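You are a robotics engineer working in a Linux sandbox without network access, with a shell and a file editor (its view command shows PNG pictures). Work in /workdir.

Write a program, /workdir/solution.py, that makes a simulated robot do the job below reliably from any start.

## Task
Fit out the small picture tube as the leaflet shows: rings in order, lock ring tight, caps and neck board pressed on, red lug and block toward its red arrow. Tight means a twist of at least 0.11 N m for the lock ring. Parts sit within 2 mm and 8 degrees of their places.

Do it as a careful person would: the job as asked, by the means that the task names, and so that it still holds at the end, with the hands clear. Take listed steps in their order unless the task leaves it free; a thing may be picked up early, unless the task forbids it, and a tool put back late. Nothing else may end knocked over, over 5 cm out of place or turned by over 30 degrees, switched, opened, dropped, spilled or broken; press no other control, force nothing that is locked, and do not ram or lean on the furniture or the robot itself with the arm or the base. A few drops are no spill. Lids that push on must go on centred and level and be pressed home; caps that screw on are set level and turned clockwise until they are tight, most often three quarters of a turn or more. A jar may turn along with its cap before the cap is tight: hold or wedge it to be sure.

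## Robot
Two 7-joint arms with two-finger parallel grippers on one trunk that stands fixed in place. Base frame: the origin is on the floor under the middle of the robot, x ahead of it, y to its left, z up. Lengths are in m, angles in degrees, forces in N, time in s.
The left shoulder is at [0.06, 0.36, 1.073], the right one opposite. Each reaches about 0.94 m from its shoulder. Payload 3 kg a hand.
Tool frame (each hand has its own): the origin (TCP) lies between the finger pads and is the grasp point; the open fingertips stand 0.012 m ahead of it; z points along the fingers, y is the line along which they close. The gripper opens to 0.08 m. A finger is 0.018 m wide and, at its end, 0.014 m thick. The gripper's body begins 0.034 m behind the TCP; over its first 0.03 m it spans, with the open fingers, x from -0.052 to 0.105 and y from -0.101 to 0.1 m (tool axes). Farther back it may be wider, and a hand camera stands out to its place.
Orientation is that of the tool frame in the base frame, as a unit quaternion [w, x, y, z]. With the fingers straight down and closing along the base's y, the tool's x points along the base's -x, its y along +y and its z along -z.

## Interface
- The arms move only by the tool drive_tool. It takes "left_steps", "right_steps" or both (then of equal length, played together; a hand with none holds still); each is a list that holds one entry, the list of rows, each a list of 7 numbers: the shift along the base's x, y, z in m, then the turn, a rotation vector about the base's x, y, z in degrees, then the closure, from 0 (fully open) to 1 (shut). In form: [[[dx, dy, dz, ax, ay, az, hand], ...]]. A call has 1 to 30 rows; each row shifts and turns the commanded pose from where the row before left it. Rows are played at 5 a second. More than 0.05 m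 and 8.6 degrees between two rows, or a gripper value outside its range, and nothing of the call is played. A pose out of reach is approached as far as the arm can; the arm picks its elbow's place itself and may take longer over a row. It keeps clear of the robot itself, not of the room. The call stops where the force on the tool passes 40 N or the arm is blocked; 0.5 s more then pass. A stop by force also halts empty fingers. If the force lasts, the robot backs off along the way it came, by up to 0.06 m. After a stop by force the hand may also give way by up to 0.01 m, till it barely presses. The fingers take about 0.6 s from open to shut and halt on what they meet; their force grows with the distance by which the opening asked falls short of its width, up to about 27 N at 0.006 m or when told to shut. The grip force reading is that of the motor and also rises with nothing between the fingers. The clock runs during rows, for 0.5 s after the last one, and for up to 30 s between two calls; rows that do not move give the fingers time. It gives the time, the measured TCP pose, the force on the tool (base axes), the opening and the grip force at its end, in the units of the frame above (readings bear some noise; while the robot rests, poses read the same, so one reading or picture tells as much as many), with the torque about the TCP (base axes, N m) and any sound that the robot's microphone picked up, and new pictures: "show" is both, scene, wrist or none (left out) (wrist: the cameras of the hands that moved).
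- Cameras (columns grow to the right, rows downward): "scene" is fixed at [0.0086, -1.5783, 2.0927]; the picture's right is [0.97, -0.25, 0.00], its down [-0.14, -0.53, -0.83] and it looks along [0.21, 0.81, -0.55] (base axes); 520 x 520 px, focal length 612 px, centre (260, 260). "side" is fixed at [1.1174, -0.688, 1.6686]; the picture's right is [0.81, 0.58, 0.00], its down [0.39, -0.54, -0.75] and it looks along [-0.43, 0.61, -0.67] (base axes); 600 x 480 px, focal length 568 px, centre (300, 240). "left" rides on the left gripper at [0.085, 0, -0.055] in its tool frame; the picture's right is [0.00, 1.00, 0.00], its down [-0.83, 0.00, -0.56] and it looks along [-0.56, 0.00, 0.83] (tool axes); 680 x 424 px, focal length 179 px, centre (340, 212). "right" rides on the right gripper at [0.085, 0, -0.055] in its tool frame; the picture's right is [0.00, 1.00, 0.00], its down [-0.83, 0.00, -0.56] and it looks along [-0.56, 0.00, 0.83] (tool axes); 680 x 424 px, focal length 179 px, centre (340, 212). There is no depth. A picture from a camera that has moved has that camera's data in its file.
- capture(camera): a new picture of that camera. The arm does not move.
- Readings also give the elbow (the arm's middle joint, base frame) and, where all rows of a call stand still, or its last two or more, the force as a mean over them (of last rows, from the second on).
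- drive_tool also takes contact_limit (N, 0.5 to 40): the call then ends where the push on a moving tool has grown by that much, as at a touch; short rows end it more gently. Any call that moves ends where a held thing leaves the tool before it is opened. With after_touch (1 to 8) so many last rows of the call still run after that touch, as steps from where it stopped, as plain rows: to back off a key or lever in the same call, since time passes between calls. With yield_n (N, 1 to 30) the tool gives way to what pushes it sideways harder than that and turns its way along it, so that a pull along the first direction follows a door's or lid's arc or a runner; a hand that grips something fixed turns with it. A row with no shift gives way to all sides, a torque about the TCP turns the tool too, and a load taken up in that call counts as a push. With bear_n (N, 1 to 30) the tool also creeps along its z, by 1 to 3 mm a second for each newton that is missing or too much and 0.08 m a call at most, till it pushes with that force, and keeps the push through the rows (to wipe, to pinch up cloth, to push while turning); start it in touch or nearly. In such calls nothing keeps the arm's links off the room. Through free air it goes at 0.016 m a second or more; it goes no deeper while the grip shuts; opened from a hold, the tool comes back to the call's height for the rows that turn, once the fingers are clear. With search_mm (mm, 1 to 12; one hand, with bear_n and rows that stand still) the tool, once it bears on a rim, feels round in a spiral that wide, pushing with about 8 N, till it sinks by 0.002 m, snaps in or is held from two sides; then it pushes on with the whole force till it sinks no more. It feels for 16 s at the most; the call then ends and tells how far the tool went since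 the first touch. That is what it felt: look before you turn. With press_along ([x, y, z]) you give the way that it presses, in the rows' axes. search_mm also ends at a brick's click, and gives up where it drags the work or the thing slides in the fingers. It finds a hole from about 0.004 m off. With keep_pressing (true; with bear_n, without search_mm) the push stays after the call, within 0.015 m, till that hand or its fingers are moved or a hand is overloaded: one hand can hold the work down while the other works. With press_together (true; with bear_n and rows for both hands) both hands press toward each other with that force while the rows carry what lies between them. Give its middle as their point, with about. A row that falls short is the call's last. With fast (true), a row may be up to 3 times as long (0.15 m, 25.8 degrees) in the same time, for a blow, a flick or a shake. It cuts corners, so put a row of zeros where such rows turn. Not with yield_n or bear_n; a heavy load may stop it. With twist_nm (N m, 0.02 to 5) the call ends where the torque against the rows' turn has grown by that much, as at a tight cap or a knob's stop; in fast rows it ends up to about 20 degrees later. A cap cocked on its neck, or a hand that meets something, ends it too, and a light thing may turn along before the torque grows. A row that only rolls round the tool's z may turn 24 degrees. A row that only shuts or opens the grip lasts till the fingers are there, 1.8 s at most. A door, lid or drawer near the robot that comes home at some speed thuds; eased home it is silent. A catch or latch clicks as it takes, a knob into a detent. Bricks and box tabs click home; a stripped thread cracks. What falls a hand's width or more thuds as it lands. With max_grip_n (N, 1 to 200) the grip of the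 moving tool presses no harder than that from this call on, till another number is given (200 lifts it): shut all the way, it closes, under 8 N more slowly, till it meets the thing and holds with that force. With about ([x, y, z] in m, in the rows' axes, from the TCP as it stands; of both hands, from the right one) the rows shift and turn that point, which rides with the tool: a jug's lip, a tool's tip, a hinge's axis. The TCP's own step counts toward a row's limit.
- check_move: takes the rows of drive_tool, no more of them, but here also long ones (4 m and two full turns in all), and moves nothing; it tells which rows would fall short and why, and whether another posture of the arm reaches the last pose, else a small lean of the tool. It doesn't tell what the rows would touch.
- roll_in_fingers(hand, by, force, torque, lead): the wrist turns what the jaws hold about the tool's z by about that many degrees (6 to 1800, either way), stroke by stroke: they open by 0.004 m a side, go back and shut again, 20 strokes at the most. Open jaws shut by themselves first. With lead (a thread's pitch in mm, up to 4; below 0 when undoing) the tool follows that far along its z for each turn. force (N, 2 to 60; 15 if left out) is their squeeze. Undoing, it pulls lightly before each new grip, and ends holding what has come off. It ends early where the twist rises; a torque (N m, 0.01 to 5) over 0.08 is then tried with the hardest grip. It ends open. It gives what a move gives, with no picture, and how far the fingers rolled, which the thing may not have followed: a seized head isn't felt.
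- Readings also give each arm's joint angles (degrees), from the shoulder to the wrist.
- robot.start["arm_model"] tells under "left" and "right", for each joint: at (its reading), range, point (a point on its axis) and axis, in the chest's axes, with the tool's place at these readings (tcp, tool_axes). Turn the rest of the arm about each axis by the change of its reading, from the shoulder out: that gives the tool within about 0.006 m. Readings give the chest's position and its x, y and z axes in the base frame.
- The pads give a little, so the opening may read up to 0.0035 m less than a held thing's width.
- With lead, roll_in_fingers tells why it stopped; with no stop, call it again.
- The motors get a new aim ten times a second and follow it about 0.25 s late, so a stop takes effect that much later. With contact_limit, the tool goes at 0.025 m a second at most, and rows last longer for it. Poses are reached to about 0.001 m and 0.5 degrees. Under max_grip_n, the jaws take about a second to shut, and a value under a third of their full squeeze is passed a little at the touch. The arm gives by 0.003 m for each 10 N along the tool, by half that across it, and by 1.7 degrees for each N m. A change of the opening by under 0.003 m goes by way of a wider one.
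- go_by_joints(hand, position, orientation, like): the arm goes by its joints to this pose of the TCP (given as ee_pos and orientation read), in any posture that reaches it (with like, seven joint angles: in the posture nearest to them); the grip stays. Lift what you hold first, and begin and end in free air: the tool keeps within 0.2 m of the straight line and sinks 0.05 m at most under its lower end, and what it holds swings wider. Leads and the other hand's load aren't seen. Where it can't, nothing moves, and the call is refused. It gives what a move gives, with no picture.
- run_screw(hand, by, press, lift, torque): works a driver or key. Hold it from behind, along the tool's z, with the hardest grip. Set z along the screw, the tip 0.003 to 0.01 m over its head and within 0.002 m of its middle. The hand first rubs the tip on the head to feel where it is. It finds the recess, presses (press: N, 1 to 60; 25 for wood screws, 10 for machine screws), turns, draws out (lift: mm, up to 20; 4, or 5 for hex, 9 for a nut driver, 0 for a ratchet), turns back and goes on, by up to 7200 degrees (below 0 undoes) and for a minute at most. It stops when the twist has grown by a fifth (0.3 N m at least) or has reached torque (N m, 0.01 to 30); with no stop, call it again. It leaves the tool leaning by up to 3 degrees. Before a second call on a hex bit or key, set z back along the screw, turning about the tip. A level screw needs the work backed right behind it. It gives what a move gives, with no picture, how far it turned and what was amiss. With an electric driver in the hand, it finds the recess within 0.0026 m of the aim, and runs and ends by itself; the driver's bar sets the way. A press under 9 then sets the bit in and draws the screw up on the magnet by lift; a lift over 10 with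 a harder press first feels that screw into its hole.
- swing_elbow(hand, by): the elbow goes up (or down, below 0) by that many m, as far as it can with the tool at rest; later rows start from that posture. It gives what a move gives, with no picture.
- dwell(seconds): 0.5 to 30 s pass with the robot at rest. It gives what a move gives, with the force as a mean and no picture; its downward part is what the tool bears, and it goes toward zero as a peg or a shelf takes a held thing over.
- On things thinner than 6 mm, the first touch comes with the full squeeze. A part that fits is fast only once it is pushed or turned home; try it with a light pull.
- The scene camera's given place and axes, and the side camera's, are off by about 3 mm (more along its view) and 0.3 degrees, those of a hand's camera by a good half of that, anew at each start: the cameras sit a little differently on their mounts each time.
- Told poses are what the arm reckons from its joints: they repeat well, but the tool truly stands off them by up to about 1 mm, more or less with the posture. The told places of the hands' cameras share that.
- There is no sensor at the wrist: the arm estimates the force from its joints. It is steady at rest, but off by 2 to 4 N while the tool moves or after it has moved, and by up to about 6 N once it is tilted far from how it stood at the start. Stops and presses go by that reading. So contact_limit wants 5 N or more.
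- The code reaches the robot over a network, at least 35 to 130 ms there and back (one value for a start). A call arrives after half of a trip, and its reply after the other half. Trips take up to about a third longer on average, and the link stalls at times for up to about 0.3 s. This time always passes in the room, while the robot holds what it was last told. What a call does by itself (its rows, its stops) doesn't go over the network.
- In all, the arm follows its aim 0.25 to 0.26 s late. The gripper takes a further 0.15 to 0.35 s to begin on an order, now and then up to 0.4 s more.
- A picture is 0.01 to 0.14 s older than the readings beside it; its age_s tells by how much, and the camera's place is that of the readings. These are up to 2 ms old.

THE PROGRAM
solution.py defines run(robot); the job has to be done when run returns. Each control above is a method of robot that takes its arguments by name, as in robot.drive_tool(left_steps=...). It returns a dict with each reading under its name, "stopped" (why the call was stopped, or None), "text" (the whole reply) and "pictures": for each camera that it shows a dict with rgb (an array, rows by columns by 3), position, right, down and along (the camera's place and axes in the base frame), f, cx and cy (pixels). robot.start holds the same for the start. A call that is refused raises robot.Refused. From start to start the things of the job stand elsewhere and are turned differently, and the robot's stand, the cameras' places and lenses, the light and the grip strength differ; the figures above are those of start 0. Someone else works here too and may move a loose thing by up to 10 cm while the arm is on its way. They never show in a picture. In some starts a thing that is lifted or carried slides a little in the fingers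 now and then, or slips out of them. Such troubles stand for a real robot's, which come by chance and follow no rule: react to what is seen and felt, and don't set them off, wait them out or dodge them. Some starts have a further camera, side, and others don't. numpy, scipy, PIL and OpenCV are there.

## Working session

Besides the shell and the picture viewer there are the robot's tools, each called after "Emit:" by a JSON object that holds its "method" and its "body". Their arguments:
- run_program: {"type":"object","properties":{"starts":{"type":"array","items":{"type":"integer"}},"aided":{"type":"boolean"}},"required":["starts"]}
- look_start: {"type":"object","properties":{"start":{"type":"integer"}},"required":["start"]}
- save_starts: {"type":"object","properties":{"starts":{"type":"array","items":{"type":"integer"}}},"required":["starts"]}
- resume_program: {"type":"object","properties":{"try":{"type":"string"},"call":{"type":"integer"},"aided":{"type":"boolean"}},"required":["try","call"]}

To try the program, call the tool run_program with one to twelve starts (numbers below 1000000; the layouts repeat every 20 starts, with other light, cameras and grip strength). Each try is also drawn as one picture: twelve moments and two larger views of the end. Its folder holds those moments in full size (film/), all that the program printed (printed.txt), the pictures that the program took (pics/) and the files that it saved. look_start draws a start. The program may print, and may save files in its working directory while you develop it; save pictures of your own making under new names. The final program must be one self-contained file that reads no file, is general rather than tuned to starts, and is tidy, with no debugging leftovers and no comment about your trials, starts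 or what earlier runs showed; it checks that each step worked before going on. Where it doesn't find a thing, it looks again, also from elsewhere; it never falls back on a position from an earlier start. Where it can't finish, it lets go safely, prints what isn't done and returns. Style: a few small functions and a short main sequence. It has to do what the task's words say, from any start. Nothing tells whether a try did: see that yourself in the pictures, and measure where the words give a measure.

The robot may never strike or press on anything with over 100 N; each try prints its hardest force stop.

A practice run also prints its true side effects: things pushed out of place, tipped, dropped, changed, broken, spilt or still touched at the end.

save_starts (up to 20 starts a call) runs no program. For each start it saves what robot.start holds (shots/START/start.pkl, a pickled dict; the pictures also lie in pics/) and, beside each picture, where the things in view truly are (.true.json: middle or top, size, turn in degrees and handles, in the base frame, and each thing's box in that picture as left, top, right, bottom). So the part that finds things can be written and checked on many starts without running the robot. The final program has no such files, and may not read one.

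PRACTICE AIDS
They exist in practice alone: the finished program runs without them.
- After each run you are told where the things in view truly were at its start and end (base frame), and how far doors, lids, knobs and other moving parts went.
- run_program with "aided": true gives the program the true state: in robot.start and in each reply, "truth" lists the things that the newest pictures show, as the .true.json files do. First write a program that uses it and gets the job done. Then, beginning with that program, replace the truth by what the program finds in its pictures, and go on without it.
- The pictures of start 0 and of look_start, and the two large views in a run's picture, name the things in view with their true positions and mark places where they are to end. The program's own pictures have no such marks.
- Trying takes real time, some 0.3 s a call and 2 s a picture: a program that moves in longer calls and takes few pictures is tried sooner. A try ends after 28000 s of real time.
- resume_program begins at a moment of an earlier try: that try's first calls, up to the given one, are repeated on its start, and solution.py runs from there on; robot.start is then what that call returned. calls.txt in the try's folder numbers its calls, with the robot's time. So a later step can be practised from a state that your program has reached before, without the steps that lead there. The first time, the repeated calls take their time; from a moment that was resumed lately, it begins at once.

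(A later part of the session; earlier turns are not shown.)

```bash
cd /workdir && cat src/c_models.py src/d_hand.py
```

```text
def spot(x, y, z, radius=0.002):
    return circle(radius, z, 4, x, y)


RINGS = ("purple", "green", "blue", "grey", "black")
BAND = np.vstack([circle(0.0165, 0.003, 12), circle(0.0190, 0.003, 12)])
WIRE = frame(0.118, 0.094, 0.004, 4)
EYELETS = np.vstack([circle(0.0065, 0.007, 4, x, y) for x, y, _ in POSTS])
AROUND_TUBE = frame(0.155, 0.131, 0, 2)
ARROW = [("red", spot(0, -0.066, 0.086, 0.003), spot(0, -0.066, 0.086, 0.02))]
LUG = [("red", spot(0, -0.055, 0.010), lattice((-0.014, 0.014), [-0.055], [0.010]))]
LOOKS = {  # cues, height at rest, grid step, span of yaw, step of yaw, least score
    "tube": ([("dark", frame(0.098, 0.074, 0.062, 2), AROUND_TUBE), ("cool", frame(0.126, 0.102, 0.028, 3), AROUND_TUBE),
              ("white", circle(0.004, 0.262, 4), circle(0.025, 0.262, 6))], TABLE, 0.008, 90, 12, 0.55),
    "coil": ([("black", WIRE, frame(0.106, 0.082, 0.004, 2)), ("black", WIRE, frame(0.130, 0.106, 0.004, 2)),
              ("white", EYELETS, frame(0.106, 0.082, 0.004, 2))], BOARD, 0.005, 90, 4, 0.35),
    "yoke": ([("orange", circle(0.041, 0.010), circle(0.060, 0, 12)),
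              ("white", circle(0.012, 0.093, 8), circle(0.062, 0, 12))], BOARD, 0.005, 0, 1, 0.25),
    "board": ([("green", frame(0.024, 0.024, 0.016, 3, 1), frame(0.036, 0.036, 0.016, 3)),
               ("green", frame(0.024, 0.024, 0.016, 3, 1), lattice((-0.01, 0, 0.01), [0], [0.029])),
               ("red", spot(0, -0.021, 0.022), spot(0, 0.021, 0.016))], BOARD, 0.005, 180, 15, 0.32),
    "cap": ([("orange", circle(0.0035, 0.008, 8), circle(0.019, 0.008, 12))], TABLE, 0.004, 0, 1, 0.3),
    **{colour: ([(colour, BAND, circle(0.007, 0.003, 8)), (colour, BAND, circle(0.027, 0.003, 12))],
                RING_REST, 0.003, 0, 1, 0.6 if colour == "grey" else 0.45) for colour in RINGS},
}
GIRTH = {"tube": 0.11, "coil": 0, "yoke": 0.055, "board": 0.035, "cap": 0.022}


def thickness(colour):
    return 0.011 if colour == "black" else 0.003


def spot_part(view, kind, near, radius, known):
    """The pose of a part within radius of near that is none of the known ones, or None."""
    cues, height, step, yaw_span, yaw_step, least = LOOKS[kind]
    match, height = colour_score([view], cues), near[2] if len(near) > 2 else height
    taken = [(view.on_plane(part.pose[:3], height), GIRTH.get(part.kind, 0.02)) for part in known
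             if kind != "coil" and (kind in RINGS or part.kind not in RINGS)]

    def score(poses):
        free = [np.linalg.norm(poses[:, :3] - place, axis=1) > girth for place, girth in taken]
        return match(poses) * np.all(free, axis=0)
    pose, best = search(score, np.array([*near[:2], height, 0, 0]),
                        (radius, radius, 0, yaw_span, 0), (step, step, 1, yaw_step, 1))
    debug_fit("spot", kind, pose, best)  #dbg
    return pose if best > least else None


def funnel(grown):
    """The outline of the tube's funnel, a superellipse."""
    ring = circle(1, 0, 40)
    size = (abs(ring[:, 0] / 0.1112) ** 4.32 + abs(ring[:, 1] / 0.0872) ** 4.32) ** (-1 / 4.32)
    return ring * (size + grown)[:, None] + (0, 0, 0.05)


NECK_TOP_CUES, NECK_RIM = [("white", circle(0.005, 0.262, 8), circle(0.0105, 0.255, 12))], [rim(0.0076, 0.261)]
YOKE_RIM_CUES = [("orange", circle(0.041, 0.132), circle(0.054, 0.122)), ("white", circle(0.0478, 0.125, 36), circle(0.054, 0.122))]
YOKE_RIM = [rim(0.0462, 0.126, n=48)]
EDGES = {
    "tube": [*NECK_RIM, (funnel(-0.0015), funnel(0.0015)), border(0.137, 0.113, 0.026)],
    "coil": [rim(radius, 0.0075, n=12, x=x, y=y) for x, y, _ in POSTS for radius in (0.004, 0.009)],
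    "yoke": [rim(0.0462, 0.004), rim(0.0278, 0.048), rim(0.0105, 0.096)],
    "board": [border(0.028, 0.028, 0.016, 0.0008), border(0.015, 0.006, 0.029, 0.0008, n=3)],
    **{colour: [rim(0.021, 0.003), rim(0.0145, 0.003)] for colour in RINGS},
    "black": [rim(0.0207, 0.011), rim(0.0130, 0.004)],
}
PIN_EDGES = [rim(0.003, 0.012, n=12), flanks(0.003, 0.002, 0.010, 4), near_rim(0.0038, -0.0005, 12),
             rim(0.009, -0.0005), flanks(0.009, -0.007, -0.002, 3), near_rim(0.009, -0.008, 16)]
EYELET_TOP = np.delete(circle(0.0065, -0.0005, 12), (5, 6, 7), 0)
PIN_SHAFT = np.vstack([spot(0, 0, z, 0.0015) for z in (0.002, 0.006, 0.010)])
TABS = np.array([(x, y, 0.003) for x in (-0.027, -0.024, 0.024, 0.027) for y in (-0.001, 0.001)])


def outline_score(views, colour, height, *radii):
    """How well a cylinder's outline matches at poses; a radius below 0 is that of its bore."""
    def score(poses):
        axis, total = turned(poses)[:, None, :, 2], 0
        for view, radius in itertools.product(views, radii):
            outward = Rotation.align_vectors([poses[0, :3] - view.place], [(0, 0, 1)])[0].apply(circle(1, 0, 20))
            along = (axis * outward).sum(2, keepdims=True)
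            edge = poses[:, None, :3] + height / 2 * (np.tanh(7 * along) * axis + (0, 0, 1)) + radius * unit(outward - along * axis)
            for reach in (0.0008, 0.002):
                inner, outer = (view.read(view.maps[colour], edge + side * reach * outward) for side in (-1, 1))
                total = total + (np.sqrt(inner) - np.sqrt(outer)).mean(1)
        return total / len(views) / len(radii) / 2
    return score


def cap_score(views):
    """How well a cap matches at poses; at a pitch of 90 it lies, with its mouth along the yaw."""
    return outline_score(views, "orange", 0.0162, 0.0078)


def best_yaw(views, cues, pose, span=180, step=3):
    return search(colour_score(views, cues), pose, (0, 0, 0, span, 0), (1, 1, 1, step, 1))


def shade(view, pose, point, beside):
    """How bright a point of a part is, against one beside it."""
    here, there = (view.read(view.rgb, placed(spot(*place, 0.0012), pose)[None])[..., 0].mean() for place in (point, beside))
    return here / there


def fit_stray(views, colour, rough):
    """The pose of a ring that may lie at any height and lean, from views all round it, and how well they bear it out."""
    outline = outline_score(views, colour, thickness(colour), 0.021, -0.0145)
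    pose, _ = search(colour_score(views, LOOKS[colour][0]), rough * (1, 1, 1, 0, 0), (0.02, 0.02, 0.024, 0, 0), (0.004, 0.004, 0.004, 1, 1))
    flat, leaning = (search(outline, pose, (0.002, 0.002, 0.006, 2 * lean, lean), (0.002, 0.002, 0.002, 20, 8)) for lean in (0, 48))
    debug_fit("stray", colour, *(flat if flat[1] > 0.85 * leaning[1] else leaning))  #dbg
    return flat if flat[1] > 0.85 * leaning[1] else leaning


def refine(views, kind, rough):
    """The exact pose of a part that the first view showed at about rough, and how well the last view bears it out."""
    fits = []
    for height in {TABLE, BOARD, RING_REST if kind in RINGS else PEG_TOP if kind == "cap" else BOARD}:
        start = np.array([*views[0].on_plane(rough[:3], height), *rough[3:]])
        if kind == "cap":
            fits += [search(cap_score(views), start * (1, 1, 1, 0, 0) + (0, 0, 0, 0, pitch),
                            (0.004, 0.004, 0, pitch, 0), (0.002, 0.002, 1, 15, 1)) for pitch in (0, 90)]
        else:
            fits.append(search(edge_score(views, EDGES[kind]), start,
                               (0.005, 0.005, 0, {"coil": 2, "board": 8}.get(kind, 0), 0), (0.001, 0.001, 1, 1, 1)))
    debug_fits(fits)  #dbg
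    pose, _ = max(fits, key=lambda fit: fit[1])
    last = cap_score(views[-1:]) if kind == "cap" else edge_score(views[-1:], EDGES[kind])
    pose, score = search(last, pose, (0.001, 0.001, 0, 0, 0), (0.0005, 0.0005, 1, 1, 1))
    if kind == "yoke":
        pose, _ = best_yaw(views, LUG, pose)
    if kind == "cap" and not pose[4]:
        log("top", shade(views[-1], pose, (0, 0, 0.017), (0.0055, 0, 0.017)))  #dbg
        pose[4] = 180 * (shade(views[-1], pose, (0, 0, 0.017), (0.0055, 0, 0.017)) < 0.6)
    debug_fit("fine", kind, pose, score)  #dbg
    return pose, score


# ---------------------------------------------------------------- the hands

DOWN = Rotation.from_euler("y", 180, degrees=True)
CAMERA, CAMERA_DOWN = (0.085, 0, -0.055), (-0.83, 0, -0.56)
HAND_BODY = np.vstack([  # balls: x, y, z, radius
    lattice((-0.012, 0.012), np.linspace(-0.09, 0.09, 9), (-0.045, -0.07, -0.095), [0.011]),
    lattice([-0.042], (-0.008, 0.008), (-0.053, -0.08), [0.011]),
    lattice((0.075, 0.105), (-0.015, 0.015), (-0.053, -0.075), [0.012]),
    lattice([0], [0], np.linspace(-0.26, -0.11, 6), [0.05]),
    lattice([-0.045], (-0.045, 0.045), [-0.135], [0.03])])


def hand_balls(gap):
    """Balls that fill the hand, in the tool frame, with the fingers gap apart."""
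    profile = ((0.003, 0.009), (0.011, 0.009), (0.003, -0.006), (0.015, -0.008), (0.024, -0.028))
    fingers = [(x, side * (gap / 2 + y), z, 0.003) for x in (-0.006, 0.006) for side in (-1, 1) for y, z in profile]
    return np.vstack([fingers, HAND_BODY])


def in_view(gap):
    """Corners of the two fingers and of the palm, which hide a part of the hand's pictures."""
    y = gap / 2
    finger = np.vstack([lattice((-0.009, 0.009), (y, y + 0.016), (-0.005, 0.012)),
                        lattice((-0.008, 0.012), (y + 0.006, y + 0.031), [-0.035])])
    return [finger, finger * (1, -1, 1), lattice((-0.02, 0.02), (-0.11, 0.11), (-0.0346, -0.06))]


def between(start, end, stride=0.04, turn=7.5):
    """Poses from just after start to end, no further apart than one row may go."""
    change = end - start
    count = int(max(np.linalg.norm(change[:3]) / stride, np.linalg.norm(change[3:]) / turn)) + 1
    return np.linspace(start, end, count + 1)[1:]


def rotation_at(pose):
    return Rotation.from_matrix(turned(pose)) * DOWN


class Hand:
    """One arm with its gripper and its camera."""

    def __init__(self, robot, name):
        self.robot, self.name, self.side = robot, name, 1 if name == "left" else -1
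        self.shoulder = robot.start["chest position"] + np.array([0.06, 0.36 * self.side, 0])
        self.reply, self.closure = robot.start, 0.0
        self.aim, self.aim_rotation = self.pose, self.rotation
        self.camera = self.calibrate(robot.start["pictures"][name])

    def read(self, what):
        return np.array(self.reply[f"{self.name}_{what}"])

    @property
    def rotation(self):
        return Rotation.from_quat(np.roll(self.read("orientation"), -1))

    @property
    def pose(self):
        yaw, dip, _ = (self.rotation * DOWN).as_euler("ZYX", degrees=True)
        return self.unwound(np.array([*self.read("ee_pos"), yaw, -dip]))

    def at(self, points):
        return self.read("ee_pos") + self.rotation.apply(points)

    def calibrate(self, picture):
        """Where the camera sits on the tool, going by where it shows the rims of the finger pads."""
        view = View(picture, self.at(CAMERA))
        y = self.read("finger_gap") / 2 + 0.0091
        seam = np.vstack([lattice([0.009], [y], np.linspace(-0.0023, 0.0107, 8)),
                          lattice(np.linspace(-0.007, 0.007, 8), [y], [-0.0043])])
        pad, finger = (self.at(np.vstack([side, side * (1, -1, 1)])) for side in (seam - (0, 0.0006, 0), seam + (0, 0.0006, 0)))
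        grey = view.rgb.mean(2)
        shift, _ = search(lambda d: (view.read(grey, finger - d[:, None]) - view.read(grey, pad - d[:, None])).mean(1),
                          np.zeros(3), [0.007] * 3, [0.0008] * 3)
        return CAMERA + self.rotation.inv().apply(shift)

    def call(self, control, **arguments):
        try:
            self.reply = getattr(self.robot, control)(**arguments)
        except self.robot.Refused as refusal:
            raise Trouble(f"the robot refused: {refusal}")
        debug_reply(self, control, arguments)  #dbg

    def look(self):
        self.call("dwell", seconds=0.5)
        reply = self.robot.capture(camera=self.name)
        debug_look(self, reply)  #dbg
        return View(reply["pictures"][self.name], self.at(self.camera), map(self.at, in_view(self.read("finger_gap"))))

    def force(self):
        self.call("dwell", seconds=1.5)
        return self.read("ft_force")

    def forearm(self, poses, slope=0.0, swivel=0.0):
        """Points in the wrist and the forearm at poses. The forearm slopes down from the elbow and bulges to the right."""
        along = -turned(poses)[..., 2]
        flange = poses[..., :3] - 0.207 * along
        forward = unit(flange - self.shoulder)
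        forward = unit(forward + swivel * np.cross((0, 0, 1), forward) - np.multiply.outer(slope, (0, 0, 1)))
        right = unit(np.cross(along, forward))
        wrist = flange - 0.088 * np.cross(right, along)
        return np.stack([wrist, wrist + 0.075 * right, wrist + 0.06 * right - 0.1 * forward, wrist - 0.2 * forward], -2)

    def stretch(self, poses):
        return np.linalg.norm(self.forearm(poses)[..., 0, :] - self.shoulder, axis=-1)

    def roll(self, poses):
        """How far the last joint is from the middle of its range at poses."""
        return wrap(poses[..., 3] - heading(poses[..., :3] - self.shoulder) + 47 * self.side)

    def unwound(self, pose):
        yaw = heading(pose[:3] - self.shoulder) - 47 * self.side + self.roll(pose)
        return np.array([*pose[:3], yaw, pose[4]])

    def strain(self, poses):
        """A cost of poses that passes 1 at the ends of the arm's range."""
        stretch = self.stretch(poses)
        excess = [(stretch - 0.64) / 0.08, (stretch - 0.69) / 0.012, (0.38 - stretch) / 0.08, (abs(self.roll(poses)) - 115) / 30]
        return (np.maximum(excess, 0) ** 4).sum(0) + 0.1 * stretch

    def in_reach(self, poses):
        """The poses, drawn toward the shoulder as far as need be."""
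        inward = (self.shoulder - poses[:, :3]) @ np.eye(3, 5) * (1, 1, 0, 0, 0)
        for _ in range(5):
            poses = poses + 1.3 * inward * np.maximum(self.stretch(poses) - 0.705, 0)[:, None]
        return poses

    def drive(self, poses, **options):
        """Plays the poses as rows, and tells whether the hand was stopped."""
        for first in range(0, len(poses), 30):
            chunk = np.array([self.aim, *poses[first:first + 30]])
            rotations = Rotation.concatenate([self.aim_rotation, rotation_at(chunk[1:])])
            turns = (rotations[1:] * rotations[:-1].inv()).as_rotvec(degrees=True)
            rows = np.c_[np.diff(chunk[:, :3], axis=0), turns, np.full(len(turns), self.closure)]
            self.call("drive_tool", **{self.name + "_steps": [rows.tolist()]}, **options)
            stopped, text = self.reply["stopped"], self.reply["text"]
            self.aim, self.aim_rotation = self.unwound(chunk[-1]), rotations[-1]
            short = "out of reach" in text and np.any(abs(self.pose - self.aim) > (0.003, 0.003, 0.003, 3, 3))
            if stopped or short or "bear_n" in options:
                self.aim, self.aim_rotation = self.pose, self.rotation
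            leant = "leant on" in text and "snap" not in text and chunk[-1, 2] < chunk[0, 2] - 0.002
            for happened, what in ((stopped and "left the tool" in stopped, "it slipped out of the fingers"),
                                   (leant, "the arm came down on something"), (short, "a pose was out of reach")):
                if happened:
                    raise Trouble(what)
            if stopped:
                return True
        return False

    def go(self, *poses):
        """Moves through the poses in free air."""
        corners = [self.aim, *map(self.unwound, poses)]
        if self.drive(self.in_reach(np.vstack([between(*leg) for leg in zip(corners, corners[1:])]))):
            raise Trouble("the hand met something")

    def settle(self, pose):
        """Moves to the pose and takes out what is left of the error."""
        self.go(pose)
        goal = self.unwound(pose)
        for _ in range(2):
            error = (goal - self.pose)[:3]
            if np.linalg.norm(error) > 0.0005:
                self.aim = moved(goal, -0.8 * error)
                self.drive([goal])

    def feel(self, pose, limit=6, stride=0.005):
        """Moves slowly to the pose, and tells whether it touched something first."""
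        return self.drive(between(self.aim, self.unwound(pose), stride, 3), contact_limit=limit)

    def untwist(self):
        """Goes by the joints out of a posture that rows can't undo: a wound-up shoulder or a straight elbow."""
        joints = self.read("joint angles")
        wound_up, straight = abs(joints[[0, 2]]).max() > 95, joints[3] < 33
        if wound_up or straight:
            pose = self.in_reach(moved(self.aim, up=0.05)[None])[0]
            if not straight:
                self.go(pose)
            self.call("go_by_joints", hand=self.name, position=pose[:3].tolist(), like=[0, 0, 0, *joints[3:].tolist()],
                      orientation=np.roll(rotation_at(pose).as_quat(), 1).tolist())
            self.aim, self.aim_rotation = self.pose, self.rotation

    def travel(self, pose, hanging=0.0):
        """Moves up, across above the tube's neck, and down; a load hangs that far below the tool."""
        def high(end):
            balls = hand_balls(0)
            drop = end[2] - (on_tool(balls[:, :3], end)[:, 2] - balls[:, 3]).min()
            return np.array([*end[:2], max(end[2], NECK_TOP + 0.025 + max(drop, hanging)), *end[3:]])
        if self.read("joint angles")[3] < 33:
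            self.untwist()
        self.go(high(self.aim))
        self.untwist()
        self.go(high(pose))
        self.untwist()
        self.go(pose)

    def grip(self, gap, force=200):
        """Sets the fingers gap apart; 0 shuts them."""
        self.closure = 1 - gap / 0.08
        self.drive([self.aim] * 2, max_grip_n=force)

    def holds(self):
        """Shuts the fingers, and tells whether there is something between them."""
        self.grip(0)
        return self.read("finger_gap") > 0.002

    def press(self, force):
        """Feels for the hole under the held part, pushes the part down it, and tells whether it snapped in."""
        self.drive([self.aim] * 10, bear_n=force, search_mm=4, press_along=[0, 0, -1])
        return "snap" in self.reply["text"]

    def lower(self, height, slack=0.004):
        """Lowers the tool to the height, feeling for the way wherever the held part catches; tells whether it got there."""
        start = self.pose
        for _ in range(3):
            if self.pose[2] > height + slack:
                self.feel(np.r_[self.aim[:2], height, self.aim[3:]], 7)
            if self.pose[2] > height + slack:
                self.press(8)
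            if apart(self.pose, start) > 0.01:
                return False
        return self.pose[2] <= height + slack

    def park(self):
        place = self.shoulder + (0.3, 0.15 * self.side, 0.18)
        if np.linalg.norm(self.aim[:3] - place) > 0.06:
            yaw = heading(place - self.shoulder) - 47 * self.side + np.clip(self.roll(self.aim), -100, 100)
            self.travel(np.array([*place, yaw, 0]))
```

```bash
cd /workdir && cat src/e_plan.py src/f_job.py
```

```text
# ---------------------------------------------------------------- planning

SOLIDS = {  # upright blocks: x, y, half length, half width, corner radius, height
    "tube": [(0, 0, 0.137, 0.113, 0, 0.030), (0, 0, 0.08, 0.056, 0.03, 0.068), (0, 0, 0.05, 0.03, 0.04, 0.088),
             (0, 0, 0, 0, 0.06, 0.110), (0, 0, 0, 0, 0.035, 0.135), (0, 0, 0, 0, 0.011, 0.262),
             *[(x, y, 0, 0, 0.008, 0.080) for x, y, _ in POSTS]],
    "coil": [block for s in (-1, 1) for block in ((0.119 * s, 0, 0.006, 0.012, 0, 0.026),
                                                  (0.118 * s, 0, 0, 0.094, 0.004, 0.008),
                                                  (0, 0.094 * s, 0.118, 0, 0.004, 0.008))],
    "yoke": [(0, 0, 0, 0, 0.05, 0.025), (0, 0, 0, 0, 0.03, 0.058), (0, 0, 0, 0, 0.014, 0.095)],
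    "board": [(0, 0, 0.028, 0.028, 0, 0.017), (0, 0, 0.015, 0.006, 0, 0.029)],
    "cap": [(0, 0, 0, 0, 0.009, 0.017)],
    "peg": [(0, 0, 0, 0, 0.013, 0.004), (0, 0, 0, 0, 0.017, 0)],
    **{colour: [(0, 0, 0, 0, 0.021, 0.005)] + [(0, 0, 0.029, 0.003, 0, 0.005)] * (colour in HUES) for colour in RINGS},
    "tray": [(-0.007, -0.036, 0.110, 0.134, 0, 0)],
    "table": [(0, 0, 2, 2, 0, 0)],
    "leaflet": [(1 + 0.65 * z, 0, 1, 2, 0, z + 0.06) for z in np.arange(0, 0.25, 0.04)],
    "clutter": [(0, -1, 2, 1, 0, 0.06), (0, -1, 2, 1, 0, 0.2)],
}
PEEK, FINGER_ROOM, MOST_EFFORT = 0.012, 0.012, 20


def crowding(centres, radii, things):
    """A cost of sets of balls that grows as they come near the things."""
    cost = 0
    for thing in things:
        local = np.float32((centres - thing.pose[:3]) @ turned(level(thing.pose)))
        weight = 0.03 if thing.kind in ("leaflet", "clutter") else 1
        for x, y, half_x, half_y, corner, height in SOLIDS[thing.kind]:
            beside = np.hypot(*(np.maximum(abs(local[..., axis] - middle) - half, 0)
                                for axis, middle, half in ((0, x, half_x), (1, y, half_y)))) - corner
            distance = np.hypot(np.maximum(beside, 0), np.maximum(local[..., 2] - height, 0)) - radii
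            cost = cost + weight * (np.maximum(1 - distance / 0.01, 0) ** 3).sum(-1)
    return cost


def arm_balls(hand, poses, gap):
    """Centres and radii of balls that fill the hand and the forearm at poses, wherever the arm puts its elbow."""
    balls, slope = hand_balls(gap), 1.87 - 2.3 * hand.stretch(poses)
    forearms = [hand.forearm(poses, slope, swivel + 0.04 * hand.side) for swivel in (-0.17, 0, 0.17)]
    return np.concatenate([on_tool(balls[:, :3], poses), *forearms], 1), np.r_[balls[:, 3], [0.06] * 12]


def effort(job, hand, poses, gap, without=None, lead_in=(0, 0)):
    """A cost of coming down to poses: 1 or less is easy. Poses like those at which a step went wrong cost more."""
    descent = [poses, backed(poses, PEEK, 0.035), *(hand.in_reach(moved(poses, up=up)) for up in (0.08, 0.16))]
    cost = np.max([crowding(*arm_balls(hand, stage, gap), job.things(without)) for stage in descent], 0)
    for mishap in job.mishaps:
        cost = cost + 4 * np.exp(-((wrap(poses - mishap) / (0.06, 0.06, 0.06, 30, 15)) ** 2).sum(1))
    return cost + np.maximum(hand.strain(poses), hand.strain(backed(poses, *lead_in)))


def hold_at(height, pitch, yaw=0, inset=(0, 0, 0), x=0):
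    """The hold that has the part's point (x, 0, height) at inset in the tool frame."""
    pose = np.array([0, 0, 0, yaw, pitch], float)
    return moved(pose, np.array([x, 0, height]) - on_tool(inset, pose)[0])


ALL_ROUND, HALF_TURN = range(0, 360, 15), (0, 180)
PAST_TABS = lattice(HALF_TURN, np.arange(-45, 50, 7.5)).sum(1)
TIPS, VERY_TIPS = (-0.002, 0, 0.008), (0, 0, 0.012)
STRAY_HOLDS = [(0, hold_at(-0.002, 0, inset=VERY_TIPS)), (1, hold_at(-0.002, -35, inset=(-0.009, 0, 0.012)))]
GRIPS = {  # holds with a cost each, turns of the part that change nothing, width between the fingers
    "coil": ([(0, hold_at(0.022, 10, x=-0.119)), (1, hold_at(0.022, 0, x=-0.119))], HALF_TURN, 0.024),
    "cap": ([(abs(pitch + 30) / 200, hold_at(0.012, pitch, inset=TIPS)) for pitch in (-44, -37, -30, -15, 0, 15, 26)], ALL_ROUND, 0.016),
    "cap to tip": ([(0, hold_at(0.009, -45, 180, TIPS)), (0.5, hold_at(0.009, 20, 0, TIPS))], [0], 0.016),
    "cap to move": ([(100 * abs(x), hold_at(0.009, pitch, yaw, TIPS, x))
                     for pitch in (-40, -20, 0, 20) for yaw in HALF_TURN for x in (-0.004, 0, 0.004)]
                    + [(0.5, hold_at(0.0095, 0, yaw, VERY_TIPS)) for yaw in (90, 270)], [0], 0.016),
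    "stray ring": (STRAY_HOLDS, PAST_TABS, 0.042),
    "stray ring by its tabs": ([(cost + 1, hold) for cost, hold in STRAY_HOLDS], PAST_TABS + 90, 0.056),
    "yoke": ([(0, hold_at(0.080, -45, yaw)) for yaw in ALL_ROUND], [0], 0.028),
    "board": ([(abs(pitch) / 100, hold_at(0.032, pitch, yaw)) for yaw in (90, 270) for pitch in (-20, 0, 20)], [0], 0.030),
    **{colour: ([(0, hold_at(0.0015, -40, inset=TIPS))], PAST_TABS, 0.042) for colour in RINGS},
    "black": ([(0, hold_at(0.008, -45, inset=(-0.004, 0, 0.008)))], ALL_ROUND, 0.043),
}


def stance(part, turn):
    """The pose that holds on the part refer to; only those on a ring lean with it."""
    lean = part.pose[4] * np.cos(np.radians(turn)) if part.kind in RINGS else 0
    return np.array([*part.pose[:3], part.pose[3] + turn, lean])


def plan(job, part, targets, grip=None, lead_in=(0, 0)):
    """The easiest way to carry a part to one of the target poses, which it nears from lead_in: so far back and up."""
    holds, turns, width = GRIPS[grip or part.kind]
    turns = HALF_TURN if part.kind in RINGS and part.pose[4] else turns
    sources, gap = np.array([stance(part, turn) for turn in turns]), width + FINGER_ROOM
    ways = []
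    for hand, (cost, hold) in itertools.product(job.hands, holds):
        taking = effort(job, hand, combined(sources, hold), gap, part)
        putting = effort(job, hand, combined(targets, hold), gap, part, lead_in)
        ways.append(SimpleNamespace(cost=cost + taking.min() + putting.min(), taking=taking.min(),
                                    part=part, hand=hand, grip=grip, hold=hold, width=width,
                                    turn=turns[taking.argmin()], target=targets[putting.argmin()]))
    return easiest(ways)


def easiest(ways):
    return min(ways, key=lambda way: way.cost)


def plan_tightening(job):
    """A stroke of one hand round the neck, and a stop: a pose of the other hand in the way of the yoke's lug."""
    rings = all_round(job.on_tube(LOCK_GRIP), 10)
    swings = np.repeat(np.arange(0, 310, 10), 3)
    stops = np.array([combined(moved(job.on_tube(LUG_TOP), yaw=job.lug + 62 - swing),
                               hold_at(0, pitch, inset=(-0.009, 0, 0.012), x=-0.047))
                      for swing, pitch in zip(swings, itertools.cycle((40, 50, 60)))])
    ways = []
    for hand, pitch in itertools.product(job.hands, (-45, 45)):
        hold, helper = hold_at(0, pitch, inset=(0.004 * np.sign(pitch), 0, 0.008)), job.other(hand)
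        poses = combined(rings, hold)
        (centres, radii), (others, sizes) = arm_balls(hand, poses, 0.055), arm_balls(helper, stops, 0)
        room = np.array([(np.linalg.norm(balls[:, None] - others[:, None], axis=-1) - radii[:, None] - sizes).min((1, 2))
                         for balls in centres])
        cost = (effort(job, hand, poses, 0.055)[:, None] + effort(job, helper, stops, 0) + swings / 400
                + np.maximum(3 - room / 0.015, 0) ** 3)
        for first, steps in itertools.product(range(len(rings)), range(3, 11)):
            total = cost[np.arange(first - steps, first + 1)].max(0) + 10 / steps
            ways.append(SimpleNamespace(cost=total.min(), hand=hand, hold=hold, target=rings[first], sweep=10 * steps,
                                        stop=stops[total.argmin()], swing=swings[total.argmin()]))
    return easiest(ways)


# ---------------------------------------------------------------- finding and carrying parts

class Job:
    """The hands, the part that is being carried and what is known of the things on the table."""

    def __init__(self, robot):
        self.hands = [Hand(robot, "left"), Hand(robot, "right")]
        self.tube, self.tray, self.parts, self.surroundings = None, None, [], []
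        self.way, self.last_way, self.mishaps = None, None, []
        self.lug, self.free_thread = 0, FREE_THREAD

    def loose(self, kind):
        return [part for part in self.parts if part.kind == kind and not part.fitted]

    def rings(self, fitted=False):
        return [part for part in self.parts if part.kind in RINGS and part.fitted == fitted]

    def things(self, without=None):
        """What the hands have to keep clear of."""
        left_out = [without, *self.rings(fitted=True)]
        return [thing for thing in self.parts + self.surroundings if thing not in left_out]

    def pegs(self):
        return [thing for thing in self.surroundings if thing.kind == "peg"]

    def bare_strip(self):
        """Places on the part of the rings' tray that has no pegs."""
        places = placed(lattice(np.linspace(-0.07, 0.05, 5), [-0.13], [0]), self.tray.pose)
        return [np.r_[place[:2], BOARD, 0, 0] for place in places]

    def other(self, hand):
        return self.hands[hand is self.hands[0]]

    def on_tube(self, height, place=(0, 0, 0)):
        return np.array([*placed(place, self.tube.pose)[0, :2], height, self.tube.pose[3], 0])

    def move_tube(self, pose):
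        for part in self.parts:
            if part.fitted:
                part.pose = combined(pose, seen_from(self.tube.pose, part.pose))
        self.tube.pose = pose


class Thing:
    """Something on the table."""

    def __init__(self, kind, pose=(0, 0, 0, 0, 0)):
        self.kind, self.pose, self.fitted, self.disturbed = kind, np.array(pose, float), False, False


def with_camera_at(place, yaw, pitch):
    pose = np.array([0, 0, 0, yaw, pitch], float)
    return moved(pose, place - on_tool(CAMERA, pose)[0])


def overlook(job, place, hand=None):
    """A view straight down on the place, from above everything."""
    hand = hand or min(job.hands, key=lambda hand: np.linalg.norm(hand.shoulder[:2] - place[:2]))
    job.other(hand).park()
    hand.closure = 0
    hand.travel(with_camera_at((*place[:2], 1.32), heading(place[:2] - hand.shoulder[:2]) + 180 + 20 * hand.side, -34))
    return hand.look()


def find(job, parts, near, radius):
    """Gives the parts their rough poses; what isn't near the expected place is looked for all over the table."""
    lookouts = [(near[:2] + shift, near[:2], radius) for shift in ((-0.04, 0), (-0.12, 0.1), (-0.12, -0.1))]
    lookouts += [(place, place + (0.1, 0), 0.25) for place in lattice((0.5, 0.68), (0.15, -0.15, 0.45))]
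    missing = list(parts)
    for place, middle, reach in lookouts:
        view = overlook(job, place)
        for part in list(missing):
            pose = spot_part(view, part.kind, middle, reach, [other for other in job.parts if other not in missing])
            if pose is not None:
                part.pose = pose
                missing.remove(part)
        if not missing:
            return
    raise Trouble("not found: " + ", ".join(part.kind for part in missing))


def measure_tube(job):
    """Takes the tube's exact pose from right above its neck, and gives that view."""
    probe = Thing("tube", job.tube.pose)
    for _ in range(3):
        view, rough = overlook(job, probe.pose), probe.pose
        pose, _ = search(colour_score([view], LOOKS["tube"][0]), rough, (0.024, 0.024, 0, 12, 0), (0.004, 0.004, 1, 4, 1))
        probe.pose, score = search(edge_score([view], EDGES["tube"]), pose, (0.006, 0.006, 0, 6, 0), (0.001, 0.001, 1, 1, 1))
        debug_fit("tube", "tube", probe.pose, score)  #dbg
        if score < 0.2:
            probe.pose = spot_part(view, "tube", rough, 0.15, [])
            if probe.pose is None:
                break
            probe.pose[3] = rough[3] + wrap(probe.pose[3] - rough[3], 180)
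        elif np.linalg.norm((probe.pose - rough)[:2]) < 0.012:
            job.move_tube(probe.pose)
            return view
    raise Trouble("the tube's pose is unclear")


def find_tube(job):
    """The red arrow tells the tube's two sides apart."""
    job.tube = Thing("tube")
    job.parts = [job.tube]
    find(job, [job.tube], np.array([0.68, 0.15]), 0.3)
    view = measure_tube(job)
    job.tube.pose, score = max((best_yaw([view], ARROW, moved(job.tube.pose, yaw=turn), 0) for turn in HALF_TURN),
                               key=lambda fit: fit[1])
    log("arrow", score)  #dbg
    if score < 0.1:
        raise Trouble("the red arrow isn't to be seen")


def survey(job):
    """Finds the tube and all the parts; beyond them the hands keep away, for unknown things stand there."""
    find_tube(job)
    for kinds, side in ((RING_ORDER + ["cap"] * 4, -0.28), (["yoke", "coil", "board"], 0.3)):
        job.parts += map(Thing, kinds)
        find(job, job.parts[-len(kinds):], job.tube.pose[:2] + (0, side), 0.3)
    rings = np.array([ring.pose for ring in job.rings()])
    rows = [wrap(heading(one - other), 90) for one, other in itertools.combinations(rings, 2) if apart(one, other) < 0.08]
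    job.tray = Thing("tray", (*np.median(rings[:, :2], 0), BOARD - 0.005, np.median(rows), 0))
    right = min(rings[:, 1].min() - 0.19, *(cap.pose[1] - 0.035 for cap in job.loose("cap")))
    job.surroundings = [Thing("table", (0, 0, TABLE - 0.005, 0, 0)), job.tray, *(Thing("peg", ring) for ring in rings),
                        Thing("clutter", (0, right, TABLE, 0, 0)), Thing("leaflet", (rings[:, 0].max() + 0.1, 0, TABLE, 0, 0))]
    log("tray", job.tray.pose)  #dbg


def approach(job, hand, pose):
    """Takes the empty hand to the pose: straight if that is near and clear, else over the top."""
    change = hand.unwound(pose) - hand.aim
    crowd = crowding(*arm_balls(hand, between(hand.aim, hand.aim + change, 0.02, 5), 0.08), job.things())
    near = np.linalg.norm(change[:2]) < 0.2 and abs(change[3]) < 100
    (hand.go if near and crowd.max() < max(crowd[0], crowd[-1]) + 0.1 else hand.travel)(pose)


def look_from(job, way, places):
    """A view of the way's part from the easiest of the places."""
    hand, grasp = way.hand, grasp_pose(way)
    job.other(hand).park()
    hand.closure = 0
    poses = np.array([with_camera_at(place, grasp[3] + turn, pitch) for place in places
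                      for turn in range(-180, 180, 30) for pitch in (-18, -36)])
    sight, down = way.part.pose[:3] - on_tool(CAMERA, poses)[:, 0], on_tool(CAMERA_DOWN, poses)[:, 0] - poses[:, :3]
    hidden = (unit(sight) * down).sum(1) > 0.3
    cost = effort(job, hand, poses, 0.08) + 20 * hidden + abs(hand.roll(poses) - hand.roll(grasp)) / 200
    approach(job, hand, poses[cost.argmin()])
    return hand.look()


def grasp_pose(way):
    return combined(stance(way.part, way.turn), way.hold)


def on_peg(ring):
    return abs(ring.pose[2] - RING_REST) < 0.005 and not ring.pose[4]


def on_strip(job, cap):
    return min(apart(cap.pose, place) for place in job.bare_strip()) < 0.025


def face_mouth(job, way):
    """Turns a lying cap's yaw toward its mouth, the darker of its two ends."""
    cap, ends = way.part, []
    for turn in HALF_TURN:
        pose = moved(level(cap.pose), yaw=turn)
        view = look_from(job, way, placed(lattice([0.1], (-0.03, 0.03), [0.17]), pose))
        ends.append(shade(view, pose, (0.0085, 0, 0.010), (0, 0, 0.016)))
    log("mouth", ends)  #dbg
    cap.pose[3] += 180 * (ends[1] < ends[0])


def inspect_ring(job, way, views, score):
    """Completes a ring's pose: one that may be off its peg is looked at from all round, and the tabs nearby are found."""
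    ring = way.part
    ring.disturbed |= score < 0.3 or not on_peg(ring) or min(apart(peg.pose, ring.pose) for peg in job.pegs()) > 0.008
    if ring.disturbed:
        views = [look_from(job, way, [place]) for place in circle(0.06, ring.pose[2] + 0.15, 3, *ring.pose[:2])]
        ring.pose, score = fit_stray(views, ring.kind, ring.pose)
    if on_peg(ring):
        ring.pose[2] = RING_REST
    for other in job.rings() if ring.disturbed else [ring]:
        if other.kind in HUES and not other.pose[4] and apart(other.pose, ring.pose) < 0.07:
            other.pose, _ = best_yaw(views, [(other.kind, TABS, TABS[:, [1, 0, 2]])], other.pose, 90)
    return score


VIEWPOINTS = {"coil": circle(0.05, 0.3, 6), "yoke": circle(0.05, 0.25, 6), "cap": lattice((-0.03, 0.03), (-0.08, 0.08), [0.17])}


def examine(job, way):
    """Looks at the part from above and from just over the grasp, and tells whether it is there."""
    hand, part, grasp = way.hand, way.part, grasp_pose(way)
    places = placed(VIEWPOINTS.get(part.kind, circle(0.05, 0.19, 6)), np.r_[part.pose[:3], grasp[3], 0])
    views = [look_from(job, way, places)]
    rough = spot_part(views[0], part.kind, part.pose, 0.025, [other for other in job.parts if other is not part])
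    if rough is None:
        return False
    approach(job, hand, moved(grasp, up=0.04))
    views.append(hand.look())
    yaw = rough[3] if part.kind in ("coil", "board") else part.pose[3]
    part.pose, score = refine(views, part.kind, np.array([*rough[:3], yaw, 0]))
    if part.kind in RINGS:
        score = inspect_ring(job, way, views, score)
    return score > (0.35 if part.kind == "cap" else 0.2)


def lies_as_before(part, before):
    """Writes the part's pose in the form that is nearest to the earlier one, and tells whether the two agree."""
    is_round = part.kind in ("cap", "grey", "black") and part.pose[4] in (0, 180)
    turn = wrap(part.pose[3] - before[3], 1 if is_round else 360 if part.kind in ("yoke", "board") else 180)
    leaning = part.kind in RINGS and part.pose[4] != 0
    if leaning:
        part.pose[4] *= np.cos(np.radians(part.pose[3] - before[3] - turn))
    part.pose[3] = before[3] + turn
    return np.all(abs(part.pose - before) < (0.015, 0.015, 0.005 if part.kind in RINGS else 0.009, 30 if leaning else 15, 10))


def settle_on_way(job, choose):
    """The way that choose gives, once its part has been seen to lie as that way assumes."""
    for _ in range(6):
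        way = choose()
        part, before = way.part, way.part.pose
        log("way", part.kind, way.grip, way.hand.name, "%.1f" % way.cost, grasp_pose(way), combined(way.target, way.hold))  #dbg
        if way.cost > MOST_EFFORT:
            find(job, [part], part.pose, 0.13)
            raise Trouble("no hand gets at the part safely")
        if not examine(job, way):
            find(job, [part], part.pose, 0.13)
        elif not lies_as_before(part, before):
            if part.kind == "cap" and part.pose[4] == 90 and on_strip(job, part):
                face_mouth(job, way)
        elif effort(job, way.hand, grasp_pose(way)[None], way.width + FINGER_ROOM, part)[0] < 1.5 * way.taking + 1:
            return way
    raise Trouble("the part doesn't stay where it was seen")


def take(job, choose):
    """Picks a part up, in the way that choose gives."""
    way = settle_on_way(job, choose)
    hand, grasp = way.hand, grasp_pose(way)
    hand.closure = 1 - (way.width + FINGER_ROOM) / 0.08
    hand.settle(moved(grasp, up=0.028))
    way.part.disturbed = True
    if hand.feel(grasp) and hand.feel(grasp) and hand.pose[2] > grasp[2] + 0.005:
        raise Trouble("the fingers came down on something")
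    hand.grip(0, force=6 if way.grip and way.part.kind in RINGS else 200)
    job.way = job.last_way = way
    log("took", hand.pose - hand.unwound(grasp), hand.read("finger_gap"))  #dbg
    check_grip(way)
    hand.drive(between(hand.aim, moved(hand.aim, up=0.025), 0.01))
    return way


def check_grip(way):
    if not min(way.width - 0.006, 0.036) < way.hand.read("finger_gap") < way.width + 0.003:
        raise Trouble("the part isn't in the fingers as it should be")


def carry(way, pose):
    """Takes the held part over the top, till the tool is at the pose."""
    way.hand.travel(pose, way.hold[2] + 0.012)
    check_grip(way)


def release(job, fitted=True):
    """Opens the fingers round the carried part, which stays at its target, and lifts them off it."""
    way, job.way = job.way, None
    way.hand.grip(way.width + FINGER_ROOM)
    way.part.pose, way.part.fitted = way.target, fitted
    way.hand.go(moved(way.hand.aim, up=0.025))


def set_down(job, pose):
    """Sets the carried part down loose, with the tool at the pose."""
    way = job.way
    if apart(way.hand.aim, pose) > 0.04 or abs(wrap(way.hand.aim[3] - pose[3])) > 20:
        carry(way, moved(pose, up=0.025))
    way.hand.settle(moved(pose, up=0.025))
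    if way.hand.feel(pose):
        way.hand.feel(pose)
    release(job, fitted=False)


def let_go(job):
    """Sets a part that is still in the fingers back where it came from, and frees both hands."""
    way = job.way
    if way and way.hand.holds():
        way.target = way.part.pose
        set_down(job, grasp_pose(way))
    job.way = None
    for hand in job.hands:
        hand.grip(min(hand.read("finger_gap") + FINGER_ROOM, 0.08))
        hand.park()


def start_afresh(job):
    """Frees the hands, and sees where the tube is and where a part that has left the fingers lies."""
    way = job.way
    for ring in job.rings():
        ring.disturbed |= any(apart(hand.pose, ring.pose) < 0.15 for hand in job.hands)
    lost_at = way.hand.pose if way and not way.hand.holds() else None
    if lost_at is not None and way.part.kind in RINGS and apart(lost_at, job.tube.pose) < 0.012:
        release(job)
        lost_at = None
    let_go(job)
    if job.surroundings:
        measure_tube(job)
    if lost_at is not None:
        find(job, [way.part], lost_at, 0.15)
```

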